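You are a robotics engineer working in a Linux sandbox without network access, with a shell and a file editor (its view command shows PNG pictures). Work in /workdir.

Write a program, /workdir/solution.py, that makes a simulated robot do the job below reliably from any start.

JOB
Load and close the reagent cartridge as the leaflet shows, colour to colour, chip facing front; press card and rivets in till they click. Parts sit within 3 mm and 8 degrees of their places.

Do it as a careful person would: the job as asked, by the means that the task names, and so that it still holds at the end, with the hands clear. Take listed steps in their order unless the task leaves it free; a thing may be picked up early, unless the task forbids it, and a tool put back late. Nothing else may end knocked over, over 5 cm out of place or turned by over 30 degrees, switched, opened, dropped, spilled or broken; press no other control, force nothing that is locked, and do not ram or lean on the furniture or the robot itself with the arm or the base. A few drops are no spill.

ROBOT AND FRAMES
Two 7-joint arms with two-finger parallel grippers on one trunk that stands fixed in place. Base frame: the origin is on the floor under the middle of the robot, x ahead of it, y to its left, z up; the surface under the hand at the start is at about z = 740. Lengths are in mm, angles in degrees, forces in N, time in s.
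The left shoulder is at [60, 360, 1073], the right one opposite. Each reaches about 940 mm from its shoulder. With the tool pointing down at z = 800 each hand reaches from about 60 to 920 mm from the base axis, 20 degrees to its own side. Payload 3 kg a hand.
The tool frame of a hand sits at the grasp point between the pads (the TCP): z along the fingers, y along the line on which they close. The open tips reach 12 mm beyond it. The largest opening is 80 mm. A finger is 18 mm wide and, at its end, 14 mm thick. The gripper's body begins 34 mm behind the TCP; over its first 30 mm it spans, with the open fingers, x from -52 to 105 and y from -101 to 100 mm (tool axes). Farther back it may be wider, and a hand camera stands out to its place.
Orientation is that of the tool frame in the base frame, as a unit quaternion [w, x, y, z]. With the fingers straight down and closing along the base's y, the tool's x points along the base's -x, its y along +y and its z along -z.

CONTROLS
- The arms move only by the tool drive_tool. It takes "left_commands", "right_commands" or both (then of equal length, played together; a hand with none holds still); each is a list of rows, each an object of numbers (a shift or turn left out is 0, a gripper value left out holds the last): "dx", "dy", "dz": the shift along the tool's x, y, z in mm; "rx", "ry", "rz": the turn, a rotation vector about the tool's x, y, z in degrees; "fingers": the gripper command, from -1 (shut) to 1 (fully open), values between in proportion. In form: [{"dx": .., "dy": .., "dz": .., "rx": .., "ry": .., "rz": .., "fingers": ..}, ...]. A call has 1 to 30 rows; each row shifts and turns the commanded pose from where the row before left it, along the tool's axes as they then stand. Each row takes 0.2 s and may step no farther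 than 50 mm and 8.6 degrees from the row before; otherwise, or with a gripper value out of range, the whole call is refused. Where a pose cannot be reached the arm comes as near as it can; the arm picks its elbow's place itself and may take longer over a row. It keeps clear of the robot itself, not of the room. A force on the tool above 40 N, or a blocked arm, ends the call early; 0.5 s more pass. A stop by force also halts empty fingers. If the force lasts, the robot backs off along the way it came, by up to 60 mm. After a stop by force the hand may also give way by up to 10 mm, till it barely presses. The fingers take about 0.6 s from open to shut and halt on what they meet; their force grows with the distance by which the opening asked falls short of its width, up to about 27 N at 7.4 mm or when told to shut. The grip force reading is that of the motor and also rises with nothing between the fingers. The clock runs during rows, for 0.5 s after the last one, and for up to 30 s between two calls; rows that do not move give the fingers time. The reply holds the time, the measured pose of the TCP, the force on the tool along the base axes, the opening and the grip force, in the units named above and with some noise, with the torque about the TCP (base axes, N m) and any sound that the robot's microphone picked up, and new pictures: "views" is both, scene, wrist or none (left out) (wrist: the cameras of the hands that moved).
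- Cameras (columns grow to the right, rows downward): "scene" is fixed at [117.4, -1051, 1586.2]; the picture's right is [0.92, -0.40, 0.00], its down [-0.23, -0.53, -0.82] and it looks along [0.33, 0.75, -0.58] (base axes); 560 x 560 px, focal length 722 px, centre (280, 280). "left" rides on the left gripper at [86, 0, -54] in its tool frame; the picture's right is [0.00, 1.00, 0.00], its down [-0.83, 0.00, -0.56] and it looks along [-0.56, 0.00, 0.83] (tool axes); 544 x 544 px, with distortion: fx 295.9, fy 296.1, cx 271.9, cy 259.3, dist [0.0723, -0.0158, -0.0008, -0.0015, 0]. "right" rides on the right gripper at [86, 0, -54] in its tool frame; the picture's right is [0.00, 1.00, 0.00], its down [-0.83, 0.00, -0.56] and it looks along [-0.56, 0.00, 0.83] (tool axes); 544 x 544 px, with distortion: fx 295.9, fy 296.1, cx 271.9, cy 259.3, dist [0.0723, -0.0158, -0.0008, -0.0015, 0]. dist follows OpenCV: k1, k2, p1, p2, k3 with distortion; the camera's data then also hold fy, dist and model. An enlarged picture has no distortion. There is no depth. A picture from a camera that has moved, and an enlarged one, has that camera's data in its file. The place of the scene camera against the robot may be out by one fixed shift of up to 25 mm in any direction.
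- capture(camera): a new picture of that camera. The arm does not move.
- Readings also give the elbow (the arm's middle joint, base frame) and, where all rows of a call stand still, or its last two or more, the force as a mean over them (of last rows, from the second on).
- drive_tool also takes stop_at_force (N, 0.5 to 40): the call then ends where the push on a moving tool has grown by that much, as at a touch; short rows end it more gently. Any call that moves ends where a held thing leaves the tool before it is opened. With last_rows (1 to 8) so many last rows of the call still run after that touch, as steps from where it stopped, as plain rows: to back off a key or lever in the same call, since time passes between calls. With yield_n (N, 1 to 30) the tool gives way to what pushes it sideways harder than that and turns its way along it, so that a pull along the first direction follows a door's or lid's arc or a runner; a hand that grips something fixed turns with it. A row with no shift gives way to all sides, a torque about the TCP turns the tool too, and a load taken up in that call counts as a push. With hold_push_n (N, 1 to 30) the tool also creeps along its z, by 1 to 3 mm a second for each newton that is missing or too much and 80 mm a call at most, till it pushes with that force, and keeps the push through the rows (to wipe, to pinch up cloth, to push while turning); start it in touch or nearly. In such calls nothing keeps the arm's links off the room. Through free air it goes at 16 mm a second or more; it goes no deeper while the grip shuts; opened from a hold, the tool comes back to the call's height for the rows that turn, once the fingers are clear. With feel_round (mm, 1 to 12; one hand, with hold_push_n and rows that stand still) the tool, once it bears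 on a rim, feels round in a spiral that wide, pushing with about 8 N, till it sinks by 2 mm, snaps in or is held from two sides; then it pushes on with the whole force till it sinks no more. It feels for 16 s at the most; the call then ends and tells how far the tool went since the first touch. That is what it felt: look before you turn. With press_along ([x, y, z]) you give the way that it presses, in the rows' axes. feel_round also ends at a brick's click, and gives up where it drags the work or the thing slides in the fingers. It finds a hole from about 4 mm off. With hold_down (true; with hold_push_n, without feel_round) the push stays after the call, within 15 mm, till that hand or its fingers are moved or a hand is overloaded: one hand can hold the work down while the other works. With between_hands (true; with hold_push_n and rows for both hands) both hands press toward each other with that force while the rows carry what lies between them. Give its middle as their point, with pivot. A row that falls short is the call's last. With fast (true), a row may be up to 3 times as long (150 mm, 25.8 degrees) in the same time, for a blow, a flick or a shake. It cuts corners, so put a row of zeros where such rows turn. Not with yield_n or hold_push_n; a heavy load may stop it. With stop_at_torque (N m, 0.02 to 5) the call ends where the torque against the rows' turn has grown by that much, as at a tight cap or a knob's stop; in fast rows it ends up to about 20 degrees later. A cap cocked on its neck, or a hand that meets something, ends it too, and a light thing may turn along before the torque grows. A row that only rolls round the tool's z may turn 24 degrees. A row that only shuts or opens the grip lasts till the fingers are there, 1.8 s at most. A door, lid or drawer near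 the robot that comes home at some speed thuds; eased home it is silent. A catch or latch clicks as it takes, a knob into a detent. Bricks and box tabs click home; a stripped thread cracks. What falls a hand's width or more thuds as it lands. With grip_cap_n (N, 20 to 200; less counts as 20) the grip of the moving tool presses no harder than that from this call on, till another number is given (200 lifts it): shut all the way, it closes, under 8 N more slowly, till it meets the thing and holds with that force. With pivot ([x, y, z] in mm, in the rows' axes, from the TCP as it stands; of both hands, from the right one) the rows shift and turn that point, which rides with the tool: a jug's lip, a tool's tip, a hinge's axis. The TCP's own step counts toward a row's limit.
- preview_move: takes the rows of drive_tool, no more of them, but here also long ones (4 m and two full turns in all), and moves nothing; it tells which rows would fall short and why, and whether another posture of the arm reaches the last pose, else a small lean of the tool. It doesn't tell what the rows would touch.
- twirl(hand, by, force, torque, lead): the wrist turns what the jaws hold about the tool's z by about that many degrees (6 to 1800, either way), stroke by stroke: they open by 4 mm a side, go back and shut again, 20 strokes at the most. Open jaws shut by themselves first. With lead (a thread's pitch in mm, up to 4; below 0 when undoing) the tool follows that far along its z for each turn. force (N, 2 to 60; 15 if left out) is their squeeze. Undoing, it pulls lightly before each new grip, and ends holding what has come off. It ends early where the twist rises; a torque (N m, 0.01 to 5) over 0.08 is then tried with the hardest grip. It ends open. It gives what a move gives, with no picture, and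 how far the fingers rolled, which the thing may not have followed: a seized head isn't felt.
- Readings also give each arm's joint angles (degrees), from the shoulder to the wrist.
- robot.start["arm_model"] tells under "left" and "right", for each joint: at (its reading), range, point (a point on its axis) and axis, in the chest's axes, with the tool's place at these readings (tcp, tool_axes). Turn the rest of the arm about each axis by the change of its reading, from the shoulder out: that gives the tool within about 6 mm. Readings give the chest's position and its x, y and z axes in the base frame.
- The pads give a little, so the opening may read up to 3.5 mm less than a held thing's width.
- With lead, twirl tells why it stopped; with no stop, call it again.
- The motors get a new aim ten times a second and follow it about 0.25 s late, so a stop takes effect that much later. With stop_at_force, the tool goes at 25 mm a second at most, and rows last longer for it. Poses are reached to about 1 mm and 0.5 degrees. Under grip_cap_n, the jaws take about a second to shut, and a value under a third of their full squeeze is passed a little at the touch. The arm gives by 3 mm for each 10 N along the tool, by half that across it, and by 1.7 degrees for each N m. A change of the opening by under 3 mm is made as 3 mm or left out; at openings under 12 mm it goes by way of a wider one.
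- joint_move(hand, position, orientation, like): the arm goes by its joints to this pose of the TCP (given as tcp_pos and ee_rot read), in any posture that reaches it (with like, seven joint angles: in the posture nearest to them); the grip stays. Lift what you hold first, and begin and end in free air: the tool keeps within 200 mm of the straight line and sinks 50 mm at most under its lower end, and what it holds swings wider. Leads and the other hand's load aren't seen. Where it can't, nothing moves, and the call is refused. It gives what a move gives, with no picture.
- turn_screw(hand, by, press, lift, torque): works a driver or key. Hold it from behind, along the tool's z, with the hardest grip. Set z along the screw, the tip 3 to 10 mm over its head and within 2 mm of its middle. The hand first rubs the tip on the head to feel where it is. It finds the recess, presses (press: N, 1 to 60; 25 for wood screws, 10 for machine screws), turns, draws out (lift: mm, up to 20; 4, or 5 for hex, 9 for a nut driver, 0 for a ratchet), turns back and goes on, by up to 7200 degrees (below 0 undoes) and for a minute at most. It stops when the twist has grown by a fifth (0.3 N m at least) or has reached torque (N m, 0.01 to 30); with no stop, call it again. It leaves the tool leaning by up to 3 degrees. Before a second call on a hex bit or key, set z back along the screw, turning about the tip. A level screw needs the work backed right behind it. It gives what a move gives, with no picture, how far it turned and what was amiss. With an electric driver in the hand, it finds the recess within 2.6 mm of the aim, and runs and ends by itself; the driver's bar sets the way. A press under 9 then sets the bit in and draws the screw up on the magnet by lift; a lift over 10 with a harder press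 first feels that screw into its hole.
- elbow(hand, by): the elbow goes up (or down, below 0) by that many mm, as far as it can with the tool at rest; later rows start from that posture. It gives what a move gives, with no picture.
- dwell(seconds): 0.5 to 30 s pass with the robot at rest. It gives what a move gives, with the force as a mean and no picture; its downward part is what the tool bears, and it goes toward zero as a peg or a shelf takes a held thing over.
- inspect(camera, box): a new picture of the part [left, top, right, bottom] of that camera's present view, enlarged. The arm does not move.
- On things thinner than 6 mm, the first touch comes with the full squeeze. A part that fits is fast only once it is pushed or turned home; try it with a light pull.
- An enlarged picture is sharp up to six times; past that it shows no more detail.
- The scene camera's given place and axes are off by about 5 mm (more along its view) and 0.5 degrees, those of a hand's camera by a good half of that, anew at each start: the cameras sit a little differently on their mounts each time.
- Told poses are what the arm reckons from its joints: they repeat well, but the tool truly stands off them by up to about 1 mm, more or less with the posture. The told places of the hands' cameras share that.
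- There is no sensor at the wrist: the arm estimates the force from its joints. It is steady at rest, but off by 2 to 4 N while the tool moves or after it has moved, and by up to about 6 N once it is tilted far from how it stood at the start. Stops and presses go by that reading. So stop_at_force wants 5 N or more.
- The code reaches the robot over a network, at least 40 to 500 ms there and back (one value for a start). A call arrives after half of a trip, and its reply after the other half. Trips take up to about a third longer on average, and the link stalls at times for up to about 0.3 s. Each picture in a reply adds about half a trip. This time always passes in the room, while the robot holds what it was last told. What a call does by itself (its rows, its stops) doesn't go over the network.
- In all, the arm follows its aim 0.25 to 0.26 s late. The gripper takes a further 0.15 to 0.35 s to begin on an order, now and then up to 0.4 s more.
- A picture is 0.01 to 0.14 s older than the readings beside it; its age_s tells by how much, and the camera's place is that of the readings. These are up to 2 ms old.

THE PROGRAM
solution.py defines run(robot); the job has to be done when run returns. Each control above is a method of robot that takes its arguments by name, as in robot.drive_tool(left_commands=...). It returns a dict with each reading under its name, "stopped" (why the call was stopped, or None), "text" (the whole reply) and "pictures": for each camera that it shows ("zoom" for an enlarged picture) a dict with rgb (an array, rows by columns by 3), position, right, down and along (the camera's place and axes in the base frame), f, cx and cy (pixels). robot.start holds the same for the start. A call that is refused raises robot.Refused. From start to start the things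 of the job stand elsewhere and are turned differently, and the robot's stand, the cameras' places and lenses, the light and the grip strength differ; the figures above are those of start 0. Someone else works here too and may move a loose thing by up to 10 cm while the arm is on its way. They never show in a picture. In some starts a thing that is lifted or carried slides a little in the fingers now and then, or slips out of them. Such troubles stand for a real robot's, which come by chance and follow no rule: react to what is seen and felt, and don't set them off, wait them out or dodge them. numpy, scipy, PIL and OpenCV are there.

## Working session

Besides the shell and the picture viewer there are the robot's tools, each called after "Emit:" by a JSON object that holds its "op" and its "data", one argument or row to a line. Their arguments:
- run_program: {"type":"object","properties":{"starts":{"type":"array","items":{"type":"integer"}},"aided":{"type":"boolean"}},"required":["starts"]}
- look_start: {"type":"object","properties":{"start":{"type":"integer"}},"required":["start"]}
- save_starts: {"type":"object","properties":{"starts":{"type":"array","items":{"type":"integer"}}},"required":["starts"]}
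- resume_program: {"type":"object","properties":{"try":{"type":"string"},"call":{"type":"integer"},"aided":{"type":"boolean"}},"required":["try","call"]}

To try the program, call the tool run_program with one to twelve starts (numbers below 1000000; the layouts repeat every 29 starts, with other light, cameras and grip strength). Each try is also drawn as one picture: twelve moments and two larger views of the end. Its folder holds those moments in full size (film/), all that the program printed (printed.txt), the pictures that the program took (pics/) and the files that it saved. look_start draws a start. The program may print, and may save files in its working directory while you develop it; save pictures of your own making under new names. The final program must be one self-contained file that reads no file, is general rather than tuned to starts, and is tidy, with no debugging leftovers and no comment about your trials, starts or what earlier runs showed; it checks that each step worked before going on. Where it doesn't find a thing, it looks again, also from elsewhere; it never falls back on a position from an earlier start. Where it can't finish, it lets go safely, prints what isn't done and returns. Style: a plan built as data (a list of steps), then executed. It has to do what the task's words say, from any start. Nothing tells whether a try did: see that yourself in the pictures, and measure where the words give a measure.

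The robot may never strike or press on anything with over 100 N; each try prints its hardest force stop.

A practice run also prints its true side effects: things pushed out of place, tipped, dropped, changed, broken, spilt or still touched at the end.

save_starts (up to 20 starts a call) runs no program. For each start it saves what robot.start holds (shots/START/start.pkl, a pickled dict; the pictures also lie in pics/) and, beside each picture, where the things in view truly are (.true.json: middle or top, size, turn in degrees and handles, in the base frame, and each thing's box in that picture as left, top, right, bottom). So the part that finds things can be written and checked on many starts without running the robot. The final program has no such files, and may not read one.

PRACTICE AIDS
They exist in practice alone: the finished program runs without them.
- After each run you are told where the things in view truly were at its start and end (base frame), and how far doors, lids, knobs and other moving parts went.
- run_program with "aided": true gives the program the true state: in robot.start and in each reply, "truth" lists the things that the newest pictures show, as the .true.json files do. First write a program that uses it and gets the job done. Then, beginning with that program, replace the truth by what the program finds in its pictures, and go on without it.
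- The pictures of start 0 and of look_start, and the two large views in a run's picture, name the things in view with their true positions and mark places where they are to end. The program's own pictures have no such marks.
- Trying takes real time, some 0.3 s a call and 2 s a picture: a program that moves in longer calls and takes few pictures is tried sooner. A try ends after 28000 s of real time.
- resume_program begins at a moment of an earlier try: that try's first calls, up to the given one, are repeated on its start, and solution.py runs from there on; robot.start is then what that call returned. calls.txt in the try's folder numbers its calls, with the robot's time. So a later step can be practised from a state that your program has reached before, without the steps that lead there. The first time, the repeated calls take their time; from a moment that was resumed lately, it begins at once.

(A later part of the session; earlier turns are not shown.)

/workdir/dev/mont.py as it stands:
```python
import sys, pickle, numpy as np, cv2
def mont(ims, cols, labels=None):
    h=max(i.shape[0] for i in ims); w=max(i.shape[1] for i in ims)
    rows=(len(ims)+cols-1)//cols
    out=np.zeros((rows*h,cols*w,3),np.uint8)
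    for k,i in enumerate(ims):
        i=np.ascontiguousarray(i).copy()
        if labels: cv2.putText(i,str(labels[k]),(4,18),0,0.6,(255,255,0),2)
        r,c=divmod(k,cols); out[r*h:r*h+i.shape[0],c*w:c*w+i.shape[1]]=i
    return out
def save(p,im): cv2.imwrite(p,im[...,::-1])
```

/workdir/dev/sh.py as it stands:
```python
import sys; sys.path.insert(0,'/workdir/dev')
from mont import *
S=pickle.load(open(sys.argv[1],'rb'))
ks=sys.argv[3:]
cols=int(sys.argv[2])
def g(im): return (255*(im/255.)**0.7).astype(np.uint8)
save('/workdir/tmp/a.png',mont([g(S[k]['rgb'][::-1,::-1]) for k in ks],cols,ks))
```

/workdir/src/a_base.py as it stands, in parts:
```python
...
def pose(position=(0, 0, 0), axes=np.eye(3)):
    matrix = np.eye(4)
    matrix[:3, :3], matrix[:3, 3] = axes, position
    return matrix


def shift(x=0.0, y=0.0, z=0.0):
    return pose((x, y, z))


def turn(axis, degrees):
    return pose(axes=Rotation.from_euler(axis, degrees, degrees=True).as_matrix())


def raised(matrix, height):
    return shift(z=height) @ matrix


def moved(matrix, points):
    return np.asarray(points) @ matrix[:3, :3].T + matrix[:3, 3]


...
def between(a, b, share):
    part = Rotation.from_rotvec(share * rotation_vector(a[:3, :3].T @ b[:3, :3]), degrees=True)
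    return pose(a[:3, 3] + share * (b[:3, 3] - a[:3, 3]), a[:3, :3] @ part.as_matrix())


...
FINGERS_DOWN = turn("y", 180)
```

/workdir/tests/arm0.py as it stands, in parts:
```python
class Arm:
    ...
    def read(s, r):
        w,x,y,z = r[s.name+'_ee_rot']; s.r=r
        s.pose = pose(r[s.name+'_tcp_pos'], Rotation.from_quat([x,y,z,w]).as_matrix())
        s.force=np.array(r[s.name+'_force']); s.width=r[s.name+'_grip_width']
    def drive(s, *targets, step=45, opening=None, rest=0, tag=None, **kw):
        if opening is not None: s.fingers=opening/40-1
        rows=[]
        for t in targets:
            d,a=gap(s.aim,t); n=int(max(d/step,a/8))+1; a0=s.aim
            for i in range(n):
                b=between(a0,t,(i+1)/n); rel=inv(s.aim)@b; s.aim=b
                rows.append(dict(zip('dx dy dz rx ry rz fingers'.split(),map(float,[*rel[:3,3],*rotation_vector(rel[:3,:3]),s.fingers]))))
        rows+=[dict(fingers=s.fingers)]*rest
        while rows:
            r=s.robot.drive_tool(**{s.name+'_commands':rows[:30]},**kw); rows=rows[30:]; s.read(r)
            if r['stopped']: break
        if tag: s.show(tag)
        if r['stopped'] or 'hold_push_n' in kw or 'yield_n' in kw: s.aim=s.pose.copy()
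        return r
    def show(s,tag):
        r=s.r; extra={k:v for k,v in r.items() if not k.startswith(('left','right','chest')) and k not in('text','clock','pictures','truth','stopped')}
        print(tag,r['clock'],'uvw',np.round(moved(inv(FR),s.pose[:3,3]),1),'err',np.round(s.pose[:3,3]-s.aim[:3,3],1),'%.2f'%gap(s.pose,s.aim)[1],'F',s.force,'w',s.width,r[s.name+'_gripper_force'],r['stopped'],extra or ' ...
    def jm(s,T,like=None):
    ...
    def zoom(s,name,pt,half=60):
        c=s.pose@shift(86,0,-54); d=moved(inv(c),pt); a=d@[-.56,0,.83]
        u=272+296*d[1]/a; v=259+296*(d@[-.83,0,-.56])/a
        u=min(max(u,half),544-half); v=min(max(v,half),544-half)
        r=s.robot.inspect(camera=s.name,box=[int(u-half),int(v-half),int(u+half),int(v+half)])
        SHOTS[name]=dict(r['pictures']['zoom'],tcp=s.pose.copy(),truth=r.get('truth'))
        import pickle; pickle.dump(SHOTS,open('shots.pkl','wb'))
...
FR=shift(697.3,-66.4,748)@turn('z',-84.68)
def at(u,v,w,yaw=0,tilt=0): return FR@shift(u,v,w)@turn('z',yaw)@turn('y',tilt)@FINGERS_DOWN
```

Emit:
{"op": "run_program", "data": {
  "starts": [0],
  "aided": true
}}

```text
start 0: the program ran to its end; ended at 74 s after 51 calls; force stops 0; side effects: none; picture: runs/007_start0/film.png
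truly, at the start (base frame, mm): red reagent vial middle [669.0, -470.0, 767.0], turned 48.0 degrees; orange reagent vial middle [765.0, -281.0, 775.0], turned 89.0 degrees; yellow reagent vial middle [757.0, -241.0, 775.0], turned -107.0 degrees; green reagent vial middle [622.0, -427.0, 767.0], turned 28.0 degrees; blue reagent vial middle [619.0, -256.0, 777.0], turned -85.0 degrees; purple reagent vial middle [773.0, -355.0, 775.0], turned -177.0 degrees; pink reagent vial middle [706.0, -376.0, 775.0], turned 171.0 degrees; brown reagent vial middle [701.0, -254.0, 775.0], turned -88.0 degrees; teal buffer tank middle [475.0, 349.0, 767.0], turned 70.0 degrees; black buffer tank middle [666.0, 170.0, 775.0], turned 180.0 degrees; cream buffer tank middle [555.0, 316.0, 767.0], turned -3.0 degrees; white pooled library tube middle [586.0, 105.0, 772.0], turned -85.0 degrees; cartridge cover middle [556.0, -79.0, 760.0], turned -85.0 degrees; green chip card middle [578.0, 189.0, 766.0], turned -85.0 degrees; push rivet middle [491.0, 273.0, 748.0], turned 101.0 degrees; push rivet middle [653.0, 337.0, 749.0], turned 31.0 degrees
truly, at the end (base frame, mm): red reagent vial middle [669.0, -470.0, 767.0], turned 48.0 degrees; orange reagent vial middle [765.0, -281.0, 775.0], turned 89.0 degrees; yellow reagent vial middle [757.0, -241.0, 775.0], turned -107.0 degrees; green reagent vial middle [622.0, -427.0, 767.0], turned 28.0 degrees; blue reagent vial middle [672.0, -81.0, 780.0], turned -85.0 degrees; purple reagent vial middle [773.0, -355.0, 775.0], turned -177.0 degrees; pink reagent vial middle [706.0, -376.0, 775.0], turned 171.0 degrees; brown reagent vial middle [701.0, -254.0, 775.0], turned -88.0 degrees; teal buffer tank middle [475.0, 349.0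, 767.0], turned 70.0 degrees; black buffer tank middle [666.0, 170.0, 775.0], turned 180.0 degrees; cream buffer tank middle [555.0, 316.0, 767.0], turned -3.0 degrees; white pooled library tube middle [586.0, 105.0, 772.0], turned -85.0 degrees; cartridge cover middle [556.0, -79.0, 760.0], turned -85.0 degrees; green chip card middle [578.0, 189.0, 766.0], turned -85.0 degrees; push rivet middle [491.0, 273.0, 748.0], turned 101.0 degrees; push rivet middle [653.0, 337.0, 749.0], turned 31.0 degrees
2 None 
in 27.5 uvw [ 13.1 -27.1  71.5] err [-0.1 -0.2 -0.5] 0.13 F [ 0.8 -2.3  1.8] w 18.1 26.6 None 
--- off 1.5 0 29.7 uvw [ 13.2 -27.2  87.7] err [-0.3  0.2 -0.3] 0.13 F [ 0.2 -2.5 -0.5] w 18.1 27.2 None 
in 31.8 uvw [ 13.2 -27.6  71.4] err [-0.7  0.2 -0.6] 0.13 F [ 0.7 -1.9  0.2] w 18.1 26.9 None 
--- off 2 0 34.0 uvw [ 13.5 -27.5  87.5] err [-0.5  0.4 -0.5] 0.13 F [-1.2 -2.1  0.1] w 18.1 26.7 None 
in 36.0 uvw [ 13.5 -27.5  71.4] err [-0.5  0.4 -0.6] 0.13 F [ 1.1 -1.6  1.3] w 18.1 26.4 None 
--- off 3 0 38.1 uvw [ 15.4 -26.8  87.4] err [ 0.2 -0.4 -0.6] 0.13 F [-1.1 -2.9  1.9] w 18.1 27.0 None 
in 40.1 uvw [ 13.8 -27.3  71.7] err [-0.4  1.1 -0.3] 0.17 F [0.1 1.4 0.7] w 18.1 27.1 None 
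--- off -1 0 42.3 uvw [ 11.3 -27.4  87.4] err [-0.3 -0.3 -0.6] 0.17 F [-0.3 -1.9 -0.6] w 18.1 27.1 None 
in 44.3 uvw [ 11.6 -27.5  70.9] err [-0.4 -0.6 -1.1] 0.17 F [ 0.6 -3.5  1.5] w 18.1 26.9 None 
--- off -2 0 46.5 uvw [  9.9 -27.8  86.4] err [-0.8  0.1 -1.6] 0.17 F [ 0.2 -2.5  0.3] w 18.1 26.6 None 
in 48.5 uvw [ 11.  -27.   71.2] err [ 0.1 -1.  -0.8] 0.39 F [-0.6 -4.1  2. ] w 18.1 27.2 None 
--- off 0 1 50.6 uvw [ 11.7 -26.5  86.8] err [-0.5  0.3 -1.2] 0.21 F [-0.6 -0.5  0.5] w 18.1 26.8 None 
in 52.7 uvw [ 12.  -25.9  70.4] err [ 0.1 -0.  -1.6] 0.21 F [ 1.  -2.   1.8] w 18.1 27.3 None 
--- off 0 2 54.9 uvw [ 12.2 -25.4  86.8] err [-0.4 -0.2 -1.2] 0.17 F [ 0.1 -0.8 -1. ] w 18.1 26.8 None 
in 56.9 uvw [ 12.4 -25.6  70.1] err [-0.5 -0.4 -1.9] 0.21 F [-1.7 -2.2  0.7] w 18.1 26.8 None 
--- off 0 -1 59.1 uvw [ 12.1 -28.   86.2] err [-0.  -0.1 -1.8] 0.17 F [-1.5 -1.3  0.2] w 18.1 26.9 None 
in 61.0 uvw [ 12.2 -28.3  69.9] err [-0.2 -0.3 -2.1] 0.21 F [-0.1 -1.2 -0.4] w 18.1 26.6 None 
--- off 0 -2 63.3 uvw [ 11.7 -29.4  86.1] err [-0.4  0.2 -1.9] 0.17 F [ 1.6 -1.6 -0.5] w 18.1 27.3 None 
in 65.3 uvw [ 12.1 -28.7  70.6] err [ 0.3 -0.1 -1.4] 0.17 F [ 3.  -3.   1.8] w 18.1 27.2 None 
in 70.5 uvw [ 12.2 -26.8  53.2] err [ 0.2 -0.1  8.2] 0.17 F [-1.9 -1.   0.9] w 18.1 27.4 stopped in row 9 (right hand): the force on the tool changed by as much as was asked; the commanded pose now lies on the row's line, as far along as the tool got {'stopped in row 9 (right hand)': "the force on the tool changed by as much as was asked; the commanded pose now lies on the row's line, as far along as the tool got"}
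open 72.0 uvw [ 12.2 -26.8  53.2] err [0. 0. 0.] 0.00 F [-1.9 -1.3  1.2] w 30.0 0.0 None 
up 73.2 uvw [ 12.4 -27.7 112.3] err [-0.8 -0.3 -0.9] 0.00 F [-0.4 -1.1 -1.2] w 30.0 0.0 None
```

```bash
cd /workdir && cut -c1-250 runs/007_start0/printed.txt | head -16; python dev/sh.py runs/007_start0/shots.pkl 3 held near in end after
```

```text
hover 2.9 uvw [182.4 -96.1 129.7] err [-0.1 -0.4 -0.3] 0.25 F [-0.6 -2.5  0. ] w 40.0 0.1 None 
down 6.9 uvw [182.3 -95.8  50.7] err [ 0.2 -0.3  0.7] 0.28 F [-0.2 -2.2  0.4] w 40.0 0.1 None 
shut 8.3 uvw [182.2 -95.8  50.2] err [ 0.2 -0.2  0.2] 0.28 F [-0.1 -2.4  0.1] w 18.1 26.8 None 
lift 10.2 uvw [182.2 -95.7 130.5] err [ 0.3 -0.2  0.5] 0.25 F [-0.7 -3.2  0.6] w 18.1 27.1 None 
over 12.5 uvw [ 12.3 -26.9 129.8] err [ 0.2 -0.2 -0.2] 0.13 F [-1.3 -2.1  0.2] w 18.1 27.3 None 
near 13.9 uvw [ 12.1 -26.5  87.8] err [ 0.5 -0.   0.8] 0.05 F [-0.1 -1.8  1.5] w 18.1 26.9 None 
in 17.1 uvw [ 11.9 -26.6  52.9] err [0.4 0.2 7.9] 0.13 F [-0.3 -2.6  0. ] w 18.1 27.3 stopped in row 9 (right hand): the force on the tool changed by as much as was asked; the commanded pose now lies on the row's line, as far along as the tool got {'
same 18.6 uvw [ 11.7 -26.7  52.9] err [-0.1  0.2  0. ] 0.00 F [-0.2 -2.7  0.1] w 18.1 27.6 None 
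--- off 0.5 0 21.2 uvw [ 12.9 -27.3  87.9] err [-0.3 -0.5 -0.1] 0.13 F [-0.2 -1.5 -0.2] w 18.1 26.8 None 
in 23.2 uvw [ 13.  -27.3  71.9] err [-0.3 -0.6 -0.1] 0.13 F [-0.7 -1.5  1. ] w 18.1 27.4 None 
--- off 1 0 25.5 uvw [ 12.8 -27.6  88. ] err [-0.6  0.1  0. ] 0.13 F [-1.4 -2.6  1.4] w 18.1 27.2 None 
in 27.5 uvw [ 13.1 -27.1  71.5] err [-0.1 -0.2 -0.5] 0.13 F [ 0.8 -2.3  1.8] w 18.1 26.6 None 
--- off 1.5 0 29.7 uvw [ 13.2 -27.2  87.7] err [-0.3  0.2 -0.3] 0.13 F [ 0.2 -2.5 -0.5] w 18.1 27.2 None 
in 31.8 uvw [ 13.2 -27.6  71.4] err [-0.7  0.2 -0.6] 0.13 F [ 0.7 -1.9  0.2] w 18.1 26.9 None 
--- off 2 0 34.0 uvw [ 13.5 -27.5  87.5] err [-0.5  0.4 -0.5] 0.13 F [-1.2 -2.1  0.1] w 18.1 26.7 None 
in 36.0 uvw [ 13.5 -27.5  71.4] err [-0.5  0.4 -0.6] 0.13 F [ 1.1 -1.6  1.3] w 18.1 26.4 None 
```

View /workdir/tmp/a.png

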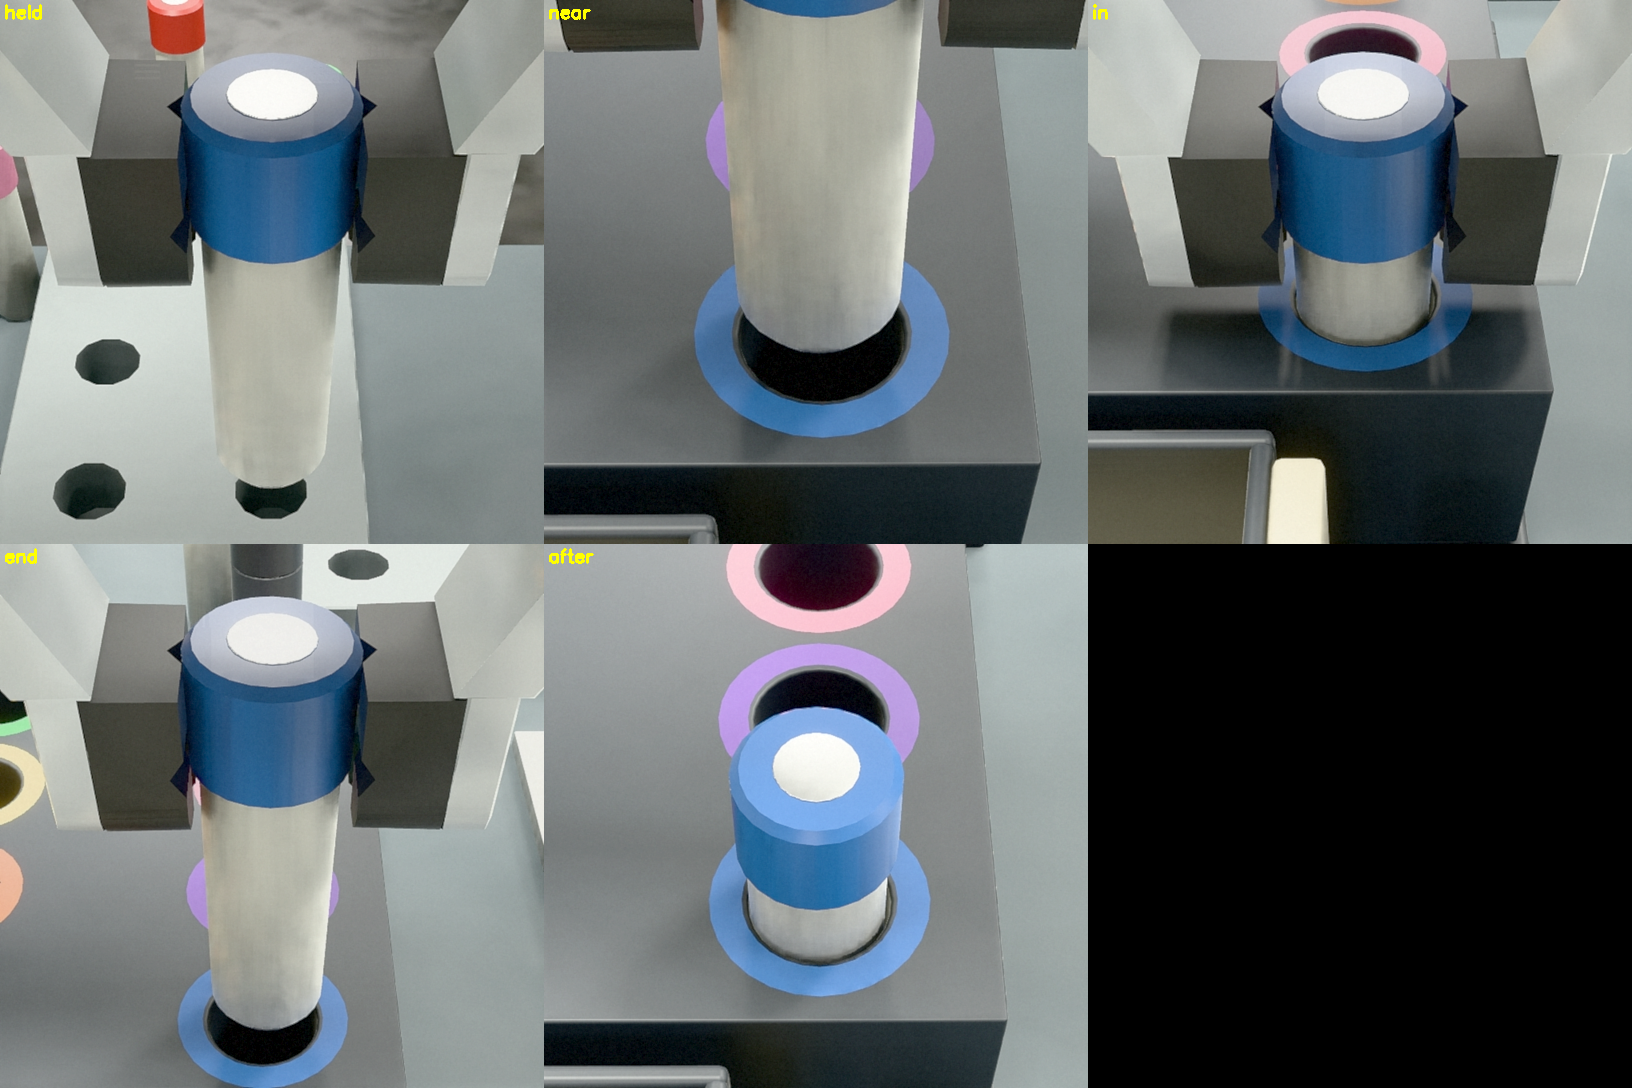

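```bash
cd /workdir && python - <<'EOF'
s=open('tests/arm0.py').read()
s=s.replace("""        if r['stopped'] or 'hold_push_n' in kw or 'yield_n' in kw: s.aim=s.pose.copy()
""","""        if r['stopped'] or 'hold_push_n' in kw or 'yield_n' in kw: s.aim=s.pose.copy()
        else: s.aim=between(s.aim,s.pose,.4)
""")
s=s.replace("r['stopped'],extra or '')","(r['stopped'] or '')[:18],{k[:12]:str(v)[:230] for k,v in extra.items() if not k.startswith('stopped')} or '')")
open('tests/arm0.py','w').write(s)
EOF
cat > tests/t2.py <<'EOF'
def W(a): return moved(inv(FR),a.pose[:3,3])[2]
def trial(a,u,v,w,Y,offs,depth=12,tilt=0):
    for du,dv,dy in offs:
        a.drive(raised(a.aim,w+2-W(a)),step=10)
        a.drive(at(u+du,v+dv,w,Y+dy,tilt))
        a.drive(at(u+du,v+dv,w-depth,Y+dy,tilt),step=3,stop_at_force=8,tag=f'off {du} {dv} {dy}')
        if a.r['stopped']:
            r=a.drive(rest=2,hold_push_n=8,feel_round=4,tag='   feel')
    a.drive(raised(a.aim,w+2-W(a)),step=10); a.zoom(f'end{u}',moved(a.pose,[0,0,15]),110)
    a.drive(at(u,v,w,Y,tilt))
def run(robot):
    a=Arm(robot,'left'); Y=0
    P=shift(666,170,748+50)@FINGERS_DOWN
    a.drive(raised(P,80),opening=76,tag='hover')
    a.drive(P,step=15,stop_at_force=10,tag='down')
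    a.drive(rest=1,opening=0,tag='shut')
    a.drive(raised(P,80),step=20,tag='lift'); a.zoom('tank',moved(a.pose,[0,0,15]),130)
    a.drive(at(-60,14,130,Y),tag='over')
    a.drive(at(-60,14,89,Y),step=15,tag='near'); a.zoom('tanknear',moved(a.pose,[0,0,45]),100)
    trial(a,-60,14,89,Y,[(0,0,0),(1.5,0,0),(2.5,0,0),(-2.5,0,0),(0,2,0),(0,-3,0),(0,0,3),(0,0,5)])
    a.drive(at(-60,14,48,Y),step=5,stop_at_force=8,tag='in')
    a.drive(rest=1,opening=66,tag='open')
    a.drive(raised(a.aim,70),tag='up'); a.zoom('tankafter',moved(FR,[-60,14,50]),80)
    # card
    a.drive(at(-265,-95,120,Y),opening=24,tag='hover')
    a.drive(at(-265,-95,33,Y),step=15,stop_at_force=10,tag='down')
    a.drive(rest=1,opening=0,tag='shut')
    a.drive(at(-265,-95,110,Y),step=20,tag='lift'); a.zoom('card',moved(a.pose,[0,0,15]),70)
    a.drive(at(-42,-38,110,Y),tag='over')
    a.drive(at(-42,-38,69,Y),step=15,tag='near'); a.zoom('cardnear',moved(a.pose,[0,0,25]),70)
    trial(a,-42,-38,69,Y,[(0,0,0),(1.2,0,0),(2.5,0,0),(0,1.2,0),(0,-2.2,0),(0,0,3),(0,0,6)],9)
    a.drive(at(-42,-38,46,Y),step=2,stop_at_force=8,tag='in'); a.zoom('cardin',moved(a.pose,[0,0,15]),70)
    a.drive(rest=6,hold_push_n=15,tag='push15')
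    a.drive(rest=6,hold_push_n=28,tag='push28'); a.zoom('cardin2',moved(a.pose,[0,0,15]),70)
    a.drive(rest=1,opening=12,tag='open')
    a.drive(raised(a.aim,70),tag='up'); a.zoom('cardafter',moved(FR,[-42,-38,40]),60)
    # tube
    a.drive(at(-180,-95,120,90),opening=30,tag='hover')
    a.drive(at(-180,-95,44,90),step=15,stop_at_force=10,tag='down')
    a.drive(rest=1,opening=0,tag='shut')
    a.drive(at(-180,-95,120,90),step=20,tag='lift'); a.zoom('tube',moved(a.pose,[0,0,15]),70)
    a.drive(at(-88,-36,120,90),tag='over')
    a.drive(at(-88,-36,81,90),step=15,tag='near'); a.zoom('tubenear',moved(a.pose,[0,0,35]),70)
    trial(a,-88,-36,81,90,[(0,0,0),(1.2,0,0),(2.5,0,0),(0,1.2,0),(0,-2.2,0)],10)
    a.drive(at(-88,-36,50,90),step=3,stop_at_force=8,tag='in'); a.zoom('tubein',moved(a.pose,[0,0,15]),90)
    a.drive(rest=1,opening=19,tag='open')
    a.drive(raised(a.aim,70),tag='up'); a.zoom('tubeafter',moved(FR,[-88,-36,40]),60)
    # cover
    C=shift(556,-79,748)@turn('z',-85)@shift(5,0,22)@FINGERS_DOWN
    a.drive(raised(C,110),opening=40,tag='hover')
    a.drive(C,step=15,stop_at_force=10,tag='down')
    a.drive(rest=1,opening=0,tag='shut')
    a.drive(raised(C,80),step=20,tag='lift'); a.zoom('cover',moved(a.pose,[0,0,15]),250)
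    a.drive(at(5,0,102,Y),tag='over')
    a.drive(at(5,0,90,Y),step=15,tag='near'); a.zoom('covernear',moved(FR,[-110,0,60]),150)
    trial(a,5,0,90,Y,[(0,0,0),(1.2,0,0),(2.5,0,0),(0,1.2,0),(0,-2.2,0),(0,0,.7)],10)
    a.drive(at(5,0,76,Y),step=2,stop_at_force=8,tag='in')
    a.drive(rest=1,opening=40,tag='open')
    a.drive(raised(a.aim,70),tag='up'); a.zoom('coverafter',moved(FR,[-60,0,60]),130)
EOF
cat src/a_base.py tests/arm0.py tests/t2.py > solution.py
```

```text
(no output)
```

Emit:
{"op": "run_program", "data": {
  "starts": [0],
  "aided": true
}}

```text
start 0: the program ran to its end; ended at 317 s after 157 calls; force stops 0; side effects: none; picture: runs/008_start0/film.png
truly, at the start (base frame, mm): red reagent vial middle [669.0, -470.0, 767.0], turned 48.0 degrees; orange reagent vial middle [765.0, -281.0, 775.0], turned 89.0 degrees; yellow reagent vial middle [757.0, -241.0, 775.0], turned -107.0 degrees; green reagent vial middle [622.0, -427.0, 767.0], turned 28.0 degrees; blue reagent vial middle [619.0, -256.0, 777.0], turned -85.0 degrees; purple reagent vial middle [773.0, -355.0, 775.0], turned -177.0 degrees; pink reagent vial middle [706.0, -376.0, 775.0], turned 171.0 degrees; brown reagent vial middle [701.0, -254.0, 775.0], turned -88.0 degrees; teal buffer tank middle [475.0, 349.0, 767.0], turned 70.0 degrees; black buffer tank middle [666.0, 170.0, 775.0], turned 180.0 degrees; cream buffer tank middle [555.0, 316.0, 767.0], turned -3.0 degrees; white pooled library tube middle [586.0, 105.0, 772.0], turned -85.0 degrees; cartridge cover middle [556.0, -79.0, 760.0], turned -85.0 degrees; green chip card middle [578.0, 189.0, 766.0], turned -85.0 degrees; push rivet middle [491.0, 273.0, 748.0], turned 101.0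 degrees; push rivet middle [653.0, 337.0, 749.0], turned 31.0 degrees
truly, at the end (base frame, mm): red reagent vial middle [669.0, -470.0, 767.0], turned 48.0 degrees; orange reagent vial middle [765.0, -282.0, 775.0], turned 89.0 degrees; yellow reagent vial middle [757.0, -241.0, 775.0], turned -107.0 degrees; green reagent vial middle [622.0, -427.0, 767.0], turned 28.0 degrees; blue reagent vial middle [619.0, -256.0, 777.0], turned -85.0 degrees; purple reagent vial middle [773.0, -355.0, 775.0], turned -177.0 degrees; pink reagent vial middle [706.0, -376.0, 775.0], turned 171.0 degrees; brown reagent vial middle [701.0, -254.0, 775.0], turned -88.0 degrees; teal buffer tank middle [475.0, 349.0, 767.0], turned 70.0 degrees; black buffer tank middle [707.0, -4.0, 780.0], turned 95.0 degrees; cream buffer tank middle [555.0, 316.0, 767.0], turned -3.0 degrees; white pooled library tube middle [654.0, 19.0, 785.0], turned -85.0 degrees; cartridge cover middle [698.0, -66.0, 821.0], turned -85.0 degrees; green chip card middle [656.0, -27.0, 786.0], turned -85.0 degrees; push rivet middle [491.0, 273.0, 748.0], turned 101.0 degrees; push rivet middle [653.0, 337.0, 749.0], turned 31.0 degrees
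.5 0 0 217.8 uvw [-85.5 -35.7  71.4] err [0.3 0.  0.4] 0.17 F [0.5 1.1 1.4] w 13.3 26.7  
off 0 1.2 0 221.6 uvw [-88.1 -35.3  70.9] err [-0.5  0.  -0.1] 0.05 F [-0.3  0.   0.6] w 13.3 27.4  
off 0 -2.2 0 225.6 uvw [-87.8 -37.6  72. ] err [ 0.6 -0.2  1. ] 0.12 F [-0.3  0.3  2.2] w 13.3 26.9  
in 231.2 uvw [-87.5 -35.5  51.9] err [ 0.5 -0.5  1.9] 0.16 F [-1.1  0.1  3.3] w 13.3 27.0  
open 233.2 uvw [-86.8 -35.9  50. ] err [ 0.  -1.  -0.8] 0.15 F [-0.5 -2.5  1. ] w 18.9 0.0  
up 234.4 uvw [-88.7 -36.8 120. ] err [-1.1  1.2 -0.5] 0.14 F [ 0.5  0.3 -0.2] w 19.2 0.0  
hover 238.0 uvw [   4.4 -141.5  131.6] err [ 0.4  0.1 -0.4] 0.17 F [-0.3 -0.8  0.5] w 40.3 0.0  
down 243.2 uvw [   4.9 -141.4   21.7] err [ 0.6 -0.4 -0.3] 0.16 F [ 0.1 -0.5  0.3] w 40.3 0.0  
shut 244.6 uvw [   5.  -141.4   21.9] err [ 0.3 -0.4  0. ] 0.14 F [-0.3  0.   0.9] w 13.7 26.9  
lift 246.5 uvw [   4.1 -142.5  101.9] err [-0.6  0.3 -0.1] 0.13 F [ 0.1 -1.2 -1.3] w 13.7 26.8  
over 248.6 uvw [  4.5  -0.2 102.1] err [-0.3  0.5  0.1] 0.32 F [-1.3 -0.8 -1.6] w 13.7 26.9  
near 249.7 uvw [ 4.7  0.1 90.4] err [0.  0.3 0.4] 0.25 F [ 0.1  0.7 -0.5] w 13.7 26.9  
off 0 0 0 253.9 uvw [ 4.9 -0.1 86.3] err [-0.1  0.1  6.3] 0.16 F [ 0.8  0.7 -0.6] w 13.7 27.0 stopped in row 4 ( 
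   feel 271.1 uvw [ 4.4  1.2 82.1] err [ 1.2  0.6 -4.2] 1.58 F [-2.9 -0.9  0.4] w 14.1 26.8 stopped in row 2 ( {'the left too': '[0.6, 1.2, -0.9]'}
off 1.2 0 0 274.9 uvw [ 5.6  1.3 85. ] err [1.2 0.7 5. ] 0.41 F [-0.4  0.2  0.9] w 13.7 27.3 stopped in row 4 ( 
   feel 280.8 uvw [ 3.8 -1.5 81.7] err [-2.9  1.6 -3.3] 0.50 F [ 1.8 -1.3  0.5] w 13.7 27.4 stopped in row 2 ( {'the left too': '[-2.1, 1.9, -0.2]'}
off 2.5 0 0 284.9 uvw [ 7.8  0.2 85.1] err [ 0.2 -0.2  5.1] 0.38 F [-0.6 -0.6  1.1] w 13.7 27.1 stopped in row 4 ( 
   feel 297.3 uvw [ 3.9  2.  81.2] err [ 1.5  4.  -3.9] 0.89 F [-4.4 -0.1  1.9] w 13.7 26.5 stopped in row 2 ( {'the left too': '[1.5, 4.2, -3.9]'}
off 0 1.2 0 301.1 uvw [ 4.7  1.6 80.9] err [0.3 0.4 0.9] 0.25 F [-0.2 -0.2  2.4] w 13.7 26.9  
off 0 -2.2 0 304.9 uvw [ 5.9 -1.8 84.2] err [ 0.5 -0.8  4.2] 0.20 F [-0.4 -0.3  7. ] w 13.7 27.0  
off 0 0 0.7 308.6 uvw [ 4.9 -0.2 82.3] err [-0.2  0.1  2.3] 0.63 F [ 0.6 -0.6  4.9] w 13.7 27.4  
in 313.6 uvw [ 5.2  0.4 80.8] err [ 0.4 -0.1  4.8] 0.38 F [-0.4 -0.9  0.3] w 13.7 27.1 stopped in row 7 ( 
open 315.1 uvw [ 5.2  0.4 80.8] err [0. 0. 0.] 0.00 F [-0.2 -1.1  0.1] w 39.6 0.1  
up 316.2 uvw [  4.6   0.3 150.6] err [-0.2  0.5 -0.2] 0.16 F [-0.4  0.1 -0.1] w 39.6 0.0
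```

```bash
cd /workdir && cut -c1-380 runs/008_start0/printed.txt | head -70; python dev/sh.py runs/008_start0/shots.pkl 4 tank tanknear end-60 tankafter card cardnear cardin2 cardafter tube tubenear tubein tubeafter cover covernear end5 coverafter
```

```text
hover 1.7 uvw [-238.7   -9.5  131.1] err [-0.3  0.4  1.1] 0.11 F [-0.5 -0.3  0.8] w 75.8 0.1  
down 5.7 uvw [-238.1   -8.8   49.5] err [ 0.5 -0.1 -0.5] 0.00 F [ 0.3 -0.2 -0.3] w 75.8 0.1  
shut 7.6 uvw [-238.3   -9.    49.7] err [ 0.   0.  -0.1] 0.00 F [ 0.5 -0.1 -0.8] w 55.9 26.9  
lift 9.4 uvw [-238.5   -9.1  129.5] err [ 0.1  0.2 -0.5] 0.00 F [ 0.2 -0.7 -1.6] w 55.9 27.0  
over 13.0 uvw [-59.8  14.2 129.7] err [ 0.2 -0.1 -0.3] 0.29 F [ 0.5  0.5 -1.2] w 55.9 27.1  
near 14.4 uvw [-60.1  14.4  89.7] err [0.4 0.2 0.7] 0.24 F [-1.1 -0.7  0.1] w 55.9 27.4  
off 0 0 0 18.6 uvw [-60.2  13.9  77.3] err [-0.1  0.2  0.3] 0.24 F [-0.7 -1.6 -1.1] w 55.9 26.5  
off 1.5 0 0 22.4 uvw [-59.1  13.6  77.2] err [-0.4  0.6  0.2] 0.32 F [ 0.   0.5 -1.2] w 55.9 27.1  
off 2.5 0 0 26.6 uvw [-57.9  14.8  82.9] err [0.8 0.4 5.9] 0.46 F [0.4 2.2 0.6] w 55.9 27.2 stopped in row 5 ( 
   feel 31.1 uvw [-59.6  14.1  54.9] err [ -0.9   1.6 -28. ] 1.24 F [0.8 0.4 0. ] w 55.9 27.3 stopped in row 2 ( {'the left too': '[0.0, 1.8, -27.8]'}
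off -2.5 0 0 35.3 uvw [-62.   14.   76.4] err [ 0.1 -0.5 -0.6] 0.32 F [ 0.1 -1.2 -0.9] w 55.9 26.9  
off 0 2 0 39.3 uvw [-59.3  16.3  82.8] err [ 0.3 -0.6  5.8] 0.48 F [0.6 0.5 0.1] w 55.9 26.8 stopped in row 4 ( 
   feel 43.8 uvw [-60.3  15.4  54.8] err [ -1.    0.9 -28. ] 0.63 F [ 0.6  0.  -0.8] w 55.9 26.9 stopped in row 2 ( {'the left too': '[-0.9, 0.8, -27.8]'}
off 0 -3 0 48.3 uvw [-59.4  11.4  84.5] err [ 0.4 -0.6  7.5] 0.26 F [ 0.5 -0.2 -1. ] w 55.9 27.1 stopped in row 5 ( 
   feel 54.5 uvw [-61.   13.7  54.8] err [  2.2   1.8 -29.7] 0.74 F [-1.  -0.4  0.2] w 55.9 26.8 stopped in row 2 ( {'the left too': '[2.1, 1.9, -29.7]'}
off 0 0 3 59.0 uvw [-60.8  15.   82.7] err [0.9 0.9 5.7] 0.12 F [ 1.7 -0.6 -0.7] w 55.9 27.0 stopped in row 4 ( 
   feel 63.5 uvw [-61.4  14.   54.8] err [ -1.1   0.5 -27.9] 1.79 F [ 1.  -0.1  0.3] w 55.9 26.8 stopped in row 2 ( {'the left too': '[-1.1, 1.0, -27.7]'}
off 0 0 5 68.1 uvw [-60.7  14.3  83.1] err [0.2 0.8 6.1] 0.56 F [ 0.5  0.2 -1. ] w 55.9 26.7 stopped in row 5 ( 
   feel 85.5 uvw [-61.7  13.4  81.9] err [-1.   0.9 -1.2] 2.46 F [-0.7 -2.3  6.3] w 55.9 27.3  {'the left too': '[-1.0, 0.4, -1.3]'}
in 90.5 uvw [-60.4  14.6  54.9] err [0.5 0.5 6.9] 0.32 F [ 0.7 -0.2  0.2] w 55.9 26.8 stopped in row 8 ( 
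open 91.7 uvw [-60.7  13.5  54.8] err [-1.1  0.2 -0.1] 0.00 F [ 0.3 -0.1 -0.1] w 65.9 0.0  
up 93.0 uvw [-61.2  14.  123.9] err [-0.2  0.6 -1. ] 0.08 F [ 0.5 -0.3 -0.4] w 65.9 0.0  
hover 96.2 uvw [-264.3  -94.6  121. ] err [ 0.5 -0.7  1. ] 0.39 F [ 0.2 -1.   0.1] w 24.1 0.0  
down 101.2 uvw [-266.   -94.1   33.3] err [0.8 1.  0.3] 0.27 F [ 0.  -0.6  0.1] w 24.1 0.0  
shut 102.6 uvw [-266.   -94.2   33.3] err [0.4 0.6 0.2] 0.16 F [-0.1 -0.6  0.2] w 3.3 26.9  
lift 104.2 uvw [-265.4  -95.2  109.9] err [-0.2  0.3 -0.1] 0.13 F [ 0.5 -0.1 -0.1] w 3.3 26.9  
over 107.1 uvw [-41.1 -38.3 110. ] err [-0.2 -0.9  0. ] 0.27 F [-0.4 -0.4  0. ] w 3.3 27.1  
near 108.5 uvw [-42.  -37.7  68.1] err [ 0.3  0.  -0.9] 0.27 F [ 0.  -0.1  0.7] w 3.3 26.3  
off 0 0 0 112.4 uvw [-42.4 -38.   61.6] err [-0.1  0.4  1.6] 0.37 F [1.  1.3 3.6] w 3.3 27.0  
off 1.2 0 0 116.0 uvw [-40.4 -37.6  64.4] err [ 0.4 -0.4  4.4] 0.21 F [ 0.  -0.5 -0.4] w 3.3 26.9 stopped in row 3 ( 
   feel 119.7 uvw [-42.  -37.6  58. ] err [-0.1  1.6 -6.4] 0.66 F [ 0.  -0.4  0.9] w 3.3 26.9 stopped in row 2 ( {'the left too': '[-0.2, 1.3, -6.2]'}
off 2.5 0 0 123.8 uvw [-38.5 -37.3  65.1] err [ 0.8 -0.9  5.1] 0.13 F [ 0.1 -0.5  0.7] w 3.3 26.6 stopped in row 4 ( 
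   feel 128.7 uvw [-42.4 -36.5  57.8] err [ 0.4  3.9 -7.3] 0.11 F [-0.6 -0.2  0.7] w 3.3 26.9 stopped in row 2 ( {'the left too': '[0.6, 3.5, -7.1]'}
off 0 1.2 0 132.6 uvw [-42.  -37.1  64.8] err [-0.3 -0.   4.8] 0.17 F [-0.1  0.4  0.5] w 3.3 27.2 stopped in row 3 ( 
   feel 139.1 uvw [-42.9 -38.   57.3] err [-1.   0.8 -7.5] 0.61 F [ 0.4 -0.3  0.5] w 3.3 27.6 stopped in row 2 ( {'the left too': '[-1.3, 0.7, -7.4]'}
off 0 -2.2 0 143.3 uvw [-42.  -39.2  63.4] err [1.  0.1 3.4] 0.17 F [0.4 0.6 0.2] w 3.3 26.9 stopped in row 4 ( 
   feel 148.0 uvw [-43.6 -38.8  57.5] err [ 0.2  1.6 -5.9] 0.26 F [-0.2 -0.2  1.1] w 3.3 27.4 stopped in row 2 ( {'the left too': '[0.6, 1.6, -5.9]'}
off 0 0 3 151.9 uvw [-41.4 -37.4  64. ] err [ 0.6 -0.5  4. ] 0.29 F [-1.   0.2  0.7] w 3.3 27.2 stopped in row 3 ( 
   feel 159.0 uvw [-42.1 -38.   57.4] err [-0.6  0.6 -6.6] 1.61 F [-0.8 -0.4  0.7] w 3.3 27.7 stopped in row 2 ( {'the left too': '[-0.7, 0.5, -6.4]'}
off 0 0 6 162.9 uvw [-41.9 -38.4  63.5] err [-0.4 -0.1  3.5] 0.35 F [-0.4  0.4  0.2] w 3.3 27.4 stopped in row 3 ( 
   feel 178.9 uvw [-41.9 -38.7  58. ] err [-0.3 -0.1 -5.5] 4.34 F [-0.9  0.2  0.1] w 3.3 27.0 stopped in row 2 ( {'the left too': '[-0.5, -0.1, -5.5]'}
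in 184.0 uvw [-42.  -37.7  62. ] err [ 0.3  0.  16. ] 0.33 F [-0.3 -0.1  0.6] w 3.3 26.9 stopped in row 7 ( 
push15 186.4 uvw [-41.8 -37.3  52. ] err [  0.4  -0.1 -10. ] 0.36 F [-0.7  2.2  9.4] w 3.3 26.7  {'heard': 'snap'}
push28 188.4 uvw [-41.6 -36.7  51.9] err [ 0.6 -0.2 -0.1] 0.62 F [-6.9  6.4 27.2] w 3.3 27.2  
open 191.1 uvw [-41.4 -36.7  51.8] err [ 0.  -0.2 -0.1] 0.00 F [0.1 0.3 0.6] w 12.6 0.1  
up 192.3 uvw [-41.5 -37.2 106.1] err [ -0.5  -0.  -15.8] 0.61 F [ 0.2  0.6 -0.2] w 12.6 0.1  
hover 196.1 uvw [-179.2  -95.6  111.5] err [-0.5 -0.8 -8.5] 0.37 F [0.  0.1 0.9] w 30.3 0.1  
down 199.8 uvw [-180.2  -95.5   38.8] err [-0.5  0.2 -5.2] 0.37 F [ 0.1 -0.1 -0.2] w 30.3 0.0  
shut 201.2 uvw [-180.3  -95.6   38.8] err [-0.4  0.2 -3.1] 0.22 F [ 0.  -0.1  0. ] w 13.3 27.1  
lift 202.8 uvw [-180.3  -95.2  118.8] err [-0.2  0.3 -1.2] 0.33 F [-0.9 -0.2 -0.4] w 13.3 27.3  
over 204.6 uvw [-88.2 -36.4 118.4] err [-0.4  0.1 -1.6] 0.26 F [ 0.3 -0.5 -0.5] w 13.3 27.1  
near 206.0 uvw [-88.2 -35.4  80.4] err [ 0.6  0.2 -0.6] 0.18 F [-0.2 -1.3 -0.1] w 13.3 27.1  
off 0 0 0 210.1 uvw [-88.2 -36.4  71.3] err [-0.4  0.1  0.3] 0.37 F [-0.5 -0.9 -0.1] w 13.3 26.6  
off 1.2 0 0 214.0 uvw [-86.5 -35.3  71.1] err [ 0.7 -0.2  0.1] 0.26 F [ 0.6 -0.7 -0.1] w 13.3 26.8  
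off 2.5 0 0 217.8 uvw [-85.5 -35.7  71.4] err [0.3 0.  0.4] 0.17 F [0.5 1.1 1.4] w 13.3 26.7  
off 0 1.2 0 221.6 uvw [-88.1 -35.3  70.9] err [-0.5  0.  -0.1] 0.05 F [-0.3  0.   0.6] w 13.3 27.4  
off 0 -2.2 0 225.6 uvw [-87.8 -37.6  72. ] err [ 0.6 -0.2  1. ] 0.12 F [-0.3  0.3  2.2] w 13.3 26.9  
in 231.2 uvw [-87.5 -35.5  51.9] err [ 0.5 -0.5  1.9] 0.16 F [-1.1  0.1  3.3] w 13.3 27.0  
open 233.2 uvw [-86.8 -35.9  50. ] err [ 0.  -1.  -0.8] 0.15 F [-0.5 -2.5  1. ] w 18.9 0.0  
up 234.4 uvw [-88.7 -36.8 120. ] err [-1.1  1.2 -0.5] 0.14 F [ 0.5  0.3 -0.2] w 19.2 0.0  
hover 238.0 uvw [   4.4 -141.5  131.6] err [ 0.4  0.1 -0.4] 0.17 F [-0.3 -0.8  0.5] w 40.3 0.0  
down 243.2 uvw [   4.9 -141.4   21.7] err [ 0.6 -0.4 -0.3] 0.16 F [ 0.1 -0.5  0.3] w 40.3 0.0  
shut 244.6 uvw [   5.  -141.4   21.9] err [ 0.3 -0.4  0. ] 0.14 F [-0.3  0.   0.9] w 13.7 26.9  
lift 246.5 uvw [   4.1 -142.5  101.9] err [-0.6  0.3 -0.1] 0.13 F [ 0.1 -1.2 -1.3] w 13.7 26.8  
over 248.6 uvw [  4.5  -0.2 102.1] err [-0.3  0.5  0.1] 0.32 F [-1.3 -0.8 -1.6] w 13.7 26.9  
near 249.7 uvw [ 4.7  0.1 90.4] err [0.  0.3 0.4] 0.25 F [ 0.1  0.7 -0.5] w 13.7 26.9  
off 0 0 0 253.9 uvw [ 4.9 -0.1 86.3] err [-0.1  0.1  6.3] 0.16 F [ 0.8  0.7 -0.6] w 13.7 27.0 stopped in row 4 ( 
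   feel 271.1 uvw [ 4.4  1.2 82.1] err [ 1.2  0.6 -4.2] 1.58 F [-2.9 -0.9  0.4] w 14.1 26.8 stopped in row 2 ( {'the left too': '[0.6, 1.2, -0.9]'}
off 1.2 0 0 274.9 uvw [ 5.6  1.3 85. ] err [1.2 0.7 5. ] 0.41 F [-0.4  0.2  0.9] w 13.7 27.3 stopped in row 4 ( 
   feel 280.8 uvw [ 3.8 -1.5 81.7] err [-2.9  1.6 -3.3] 0.50 F [ 1.8 -1.3  0.5] w 13.7 27.4 stopped in row 2 ( {'the left too': '[-2.1, 1.9, -0.2]'}
```

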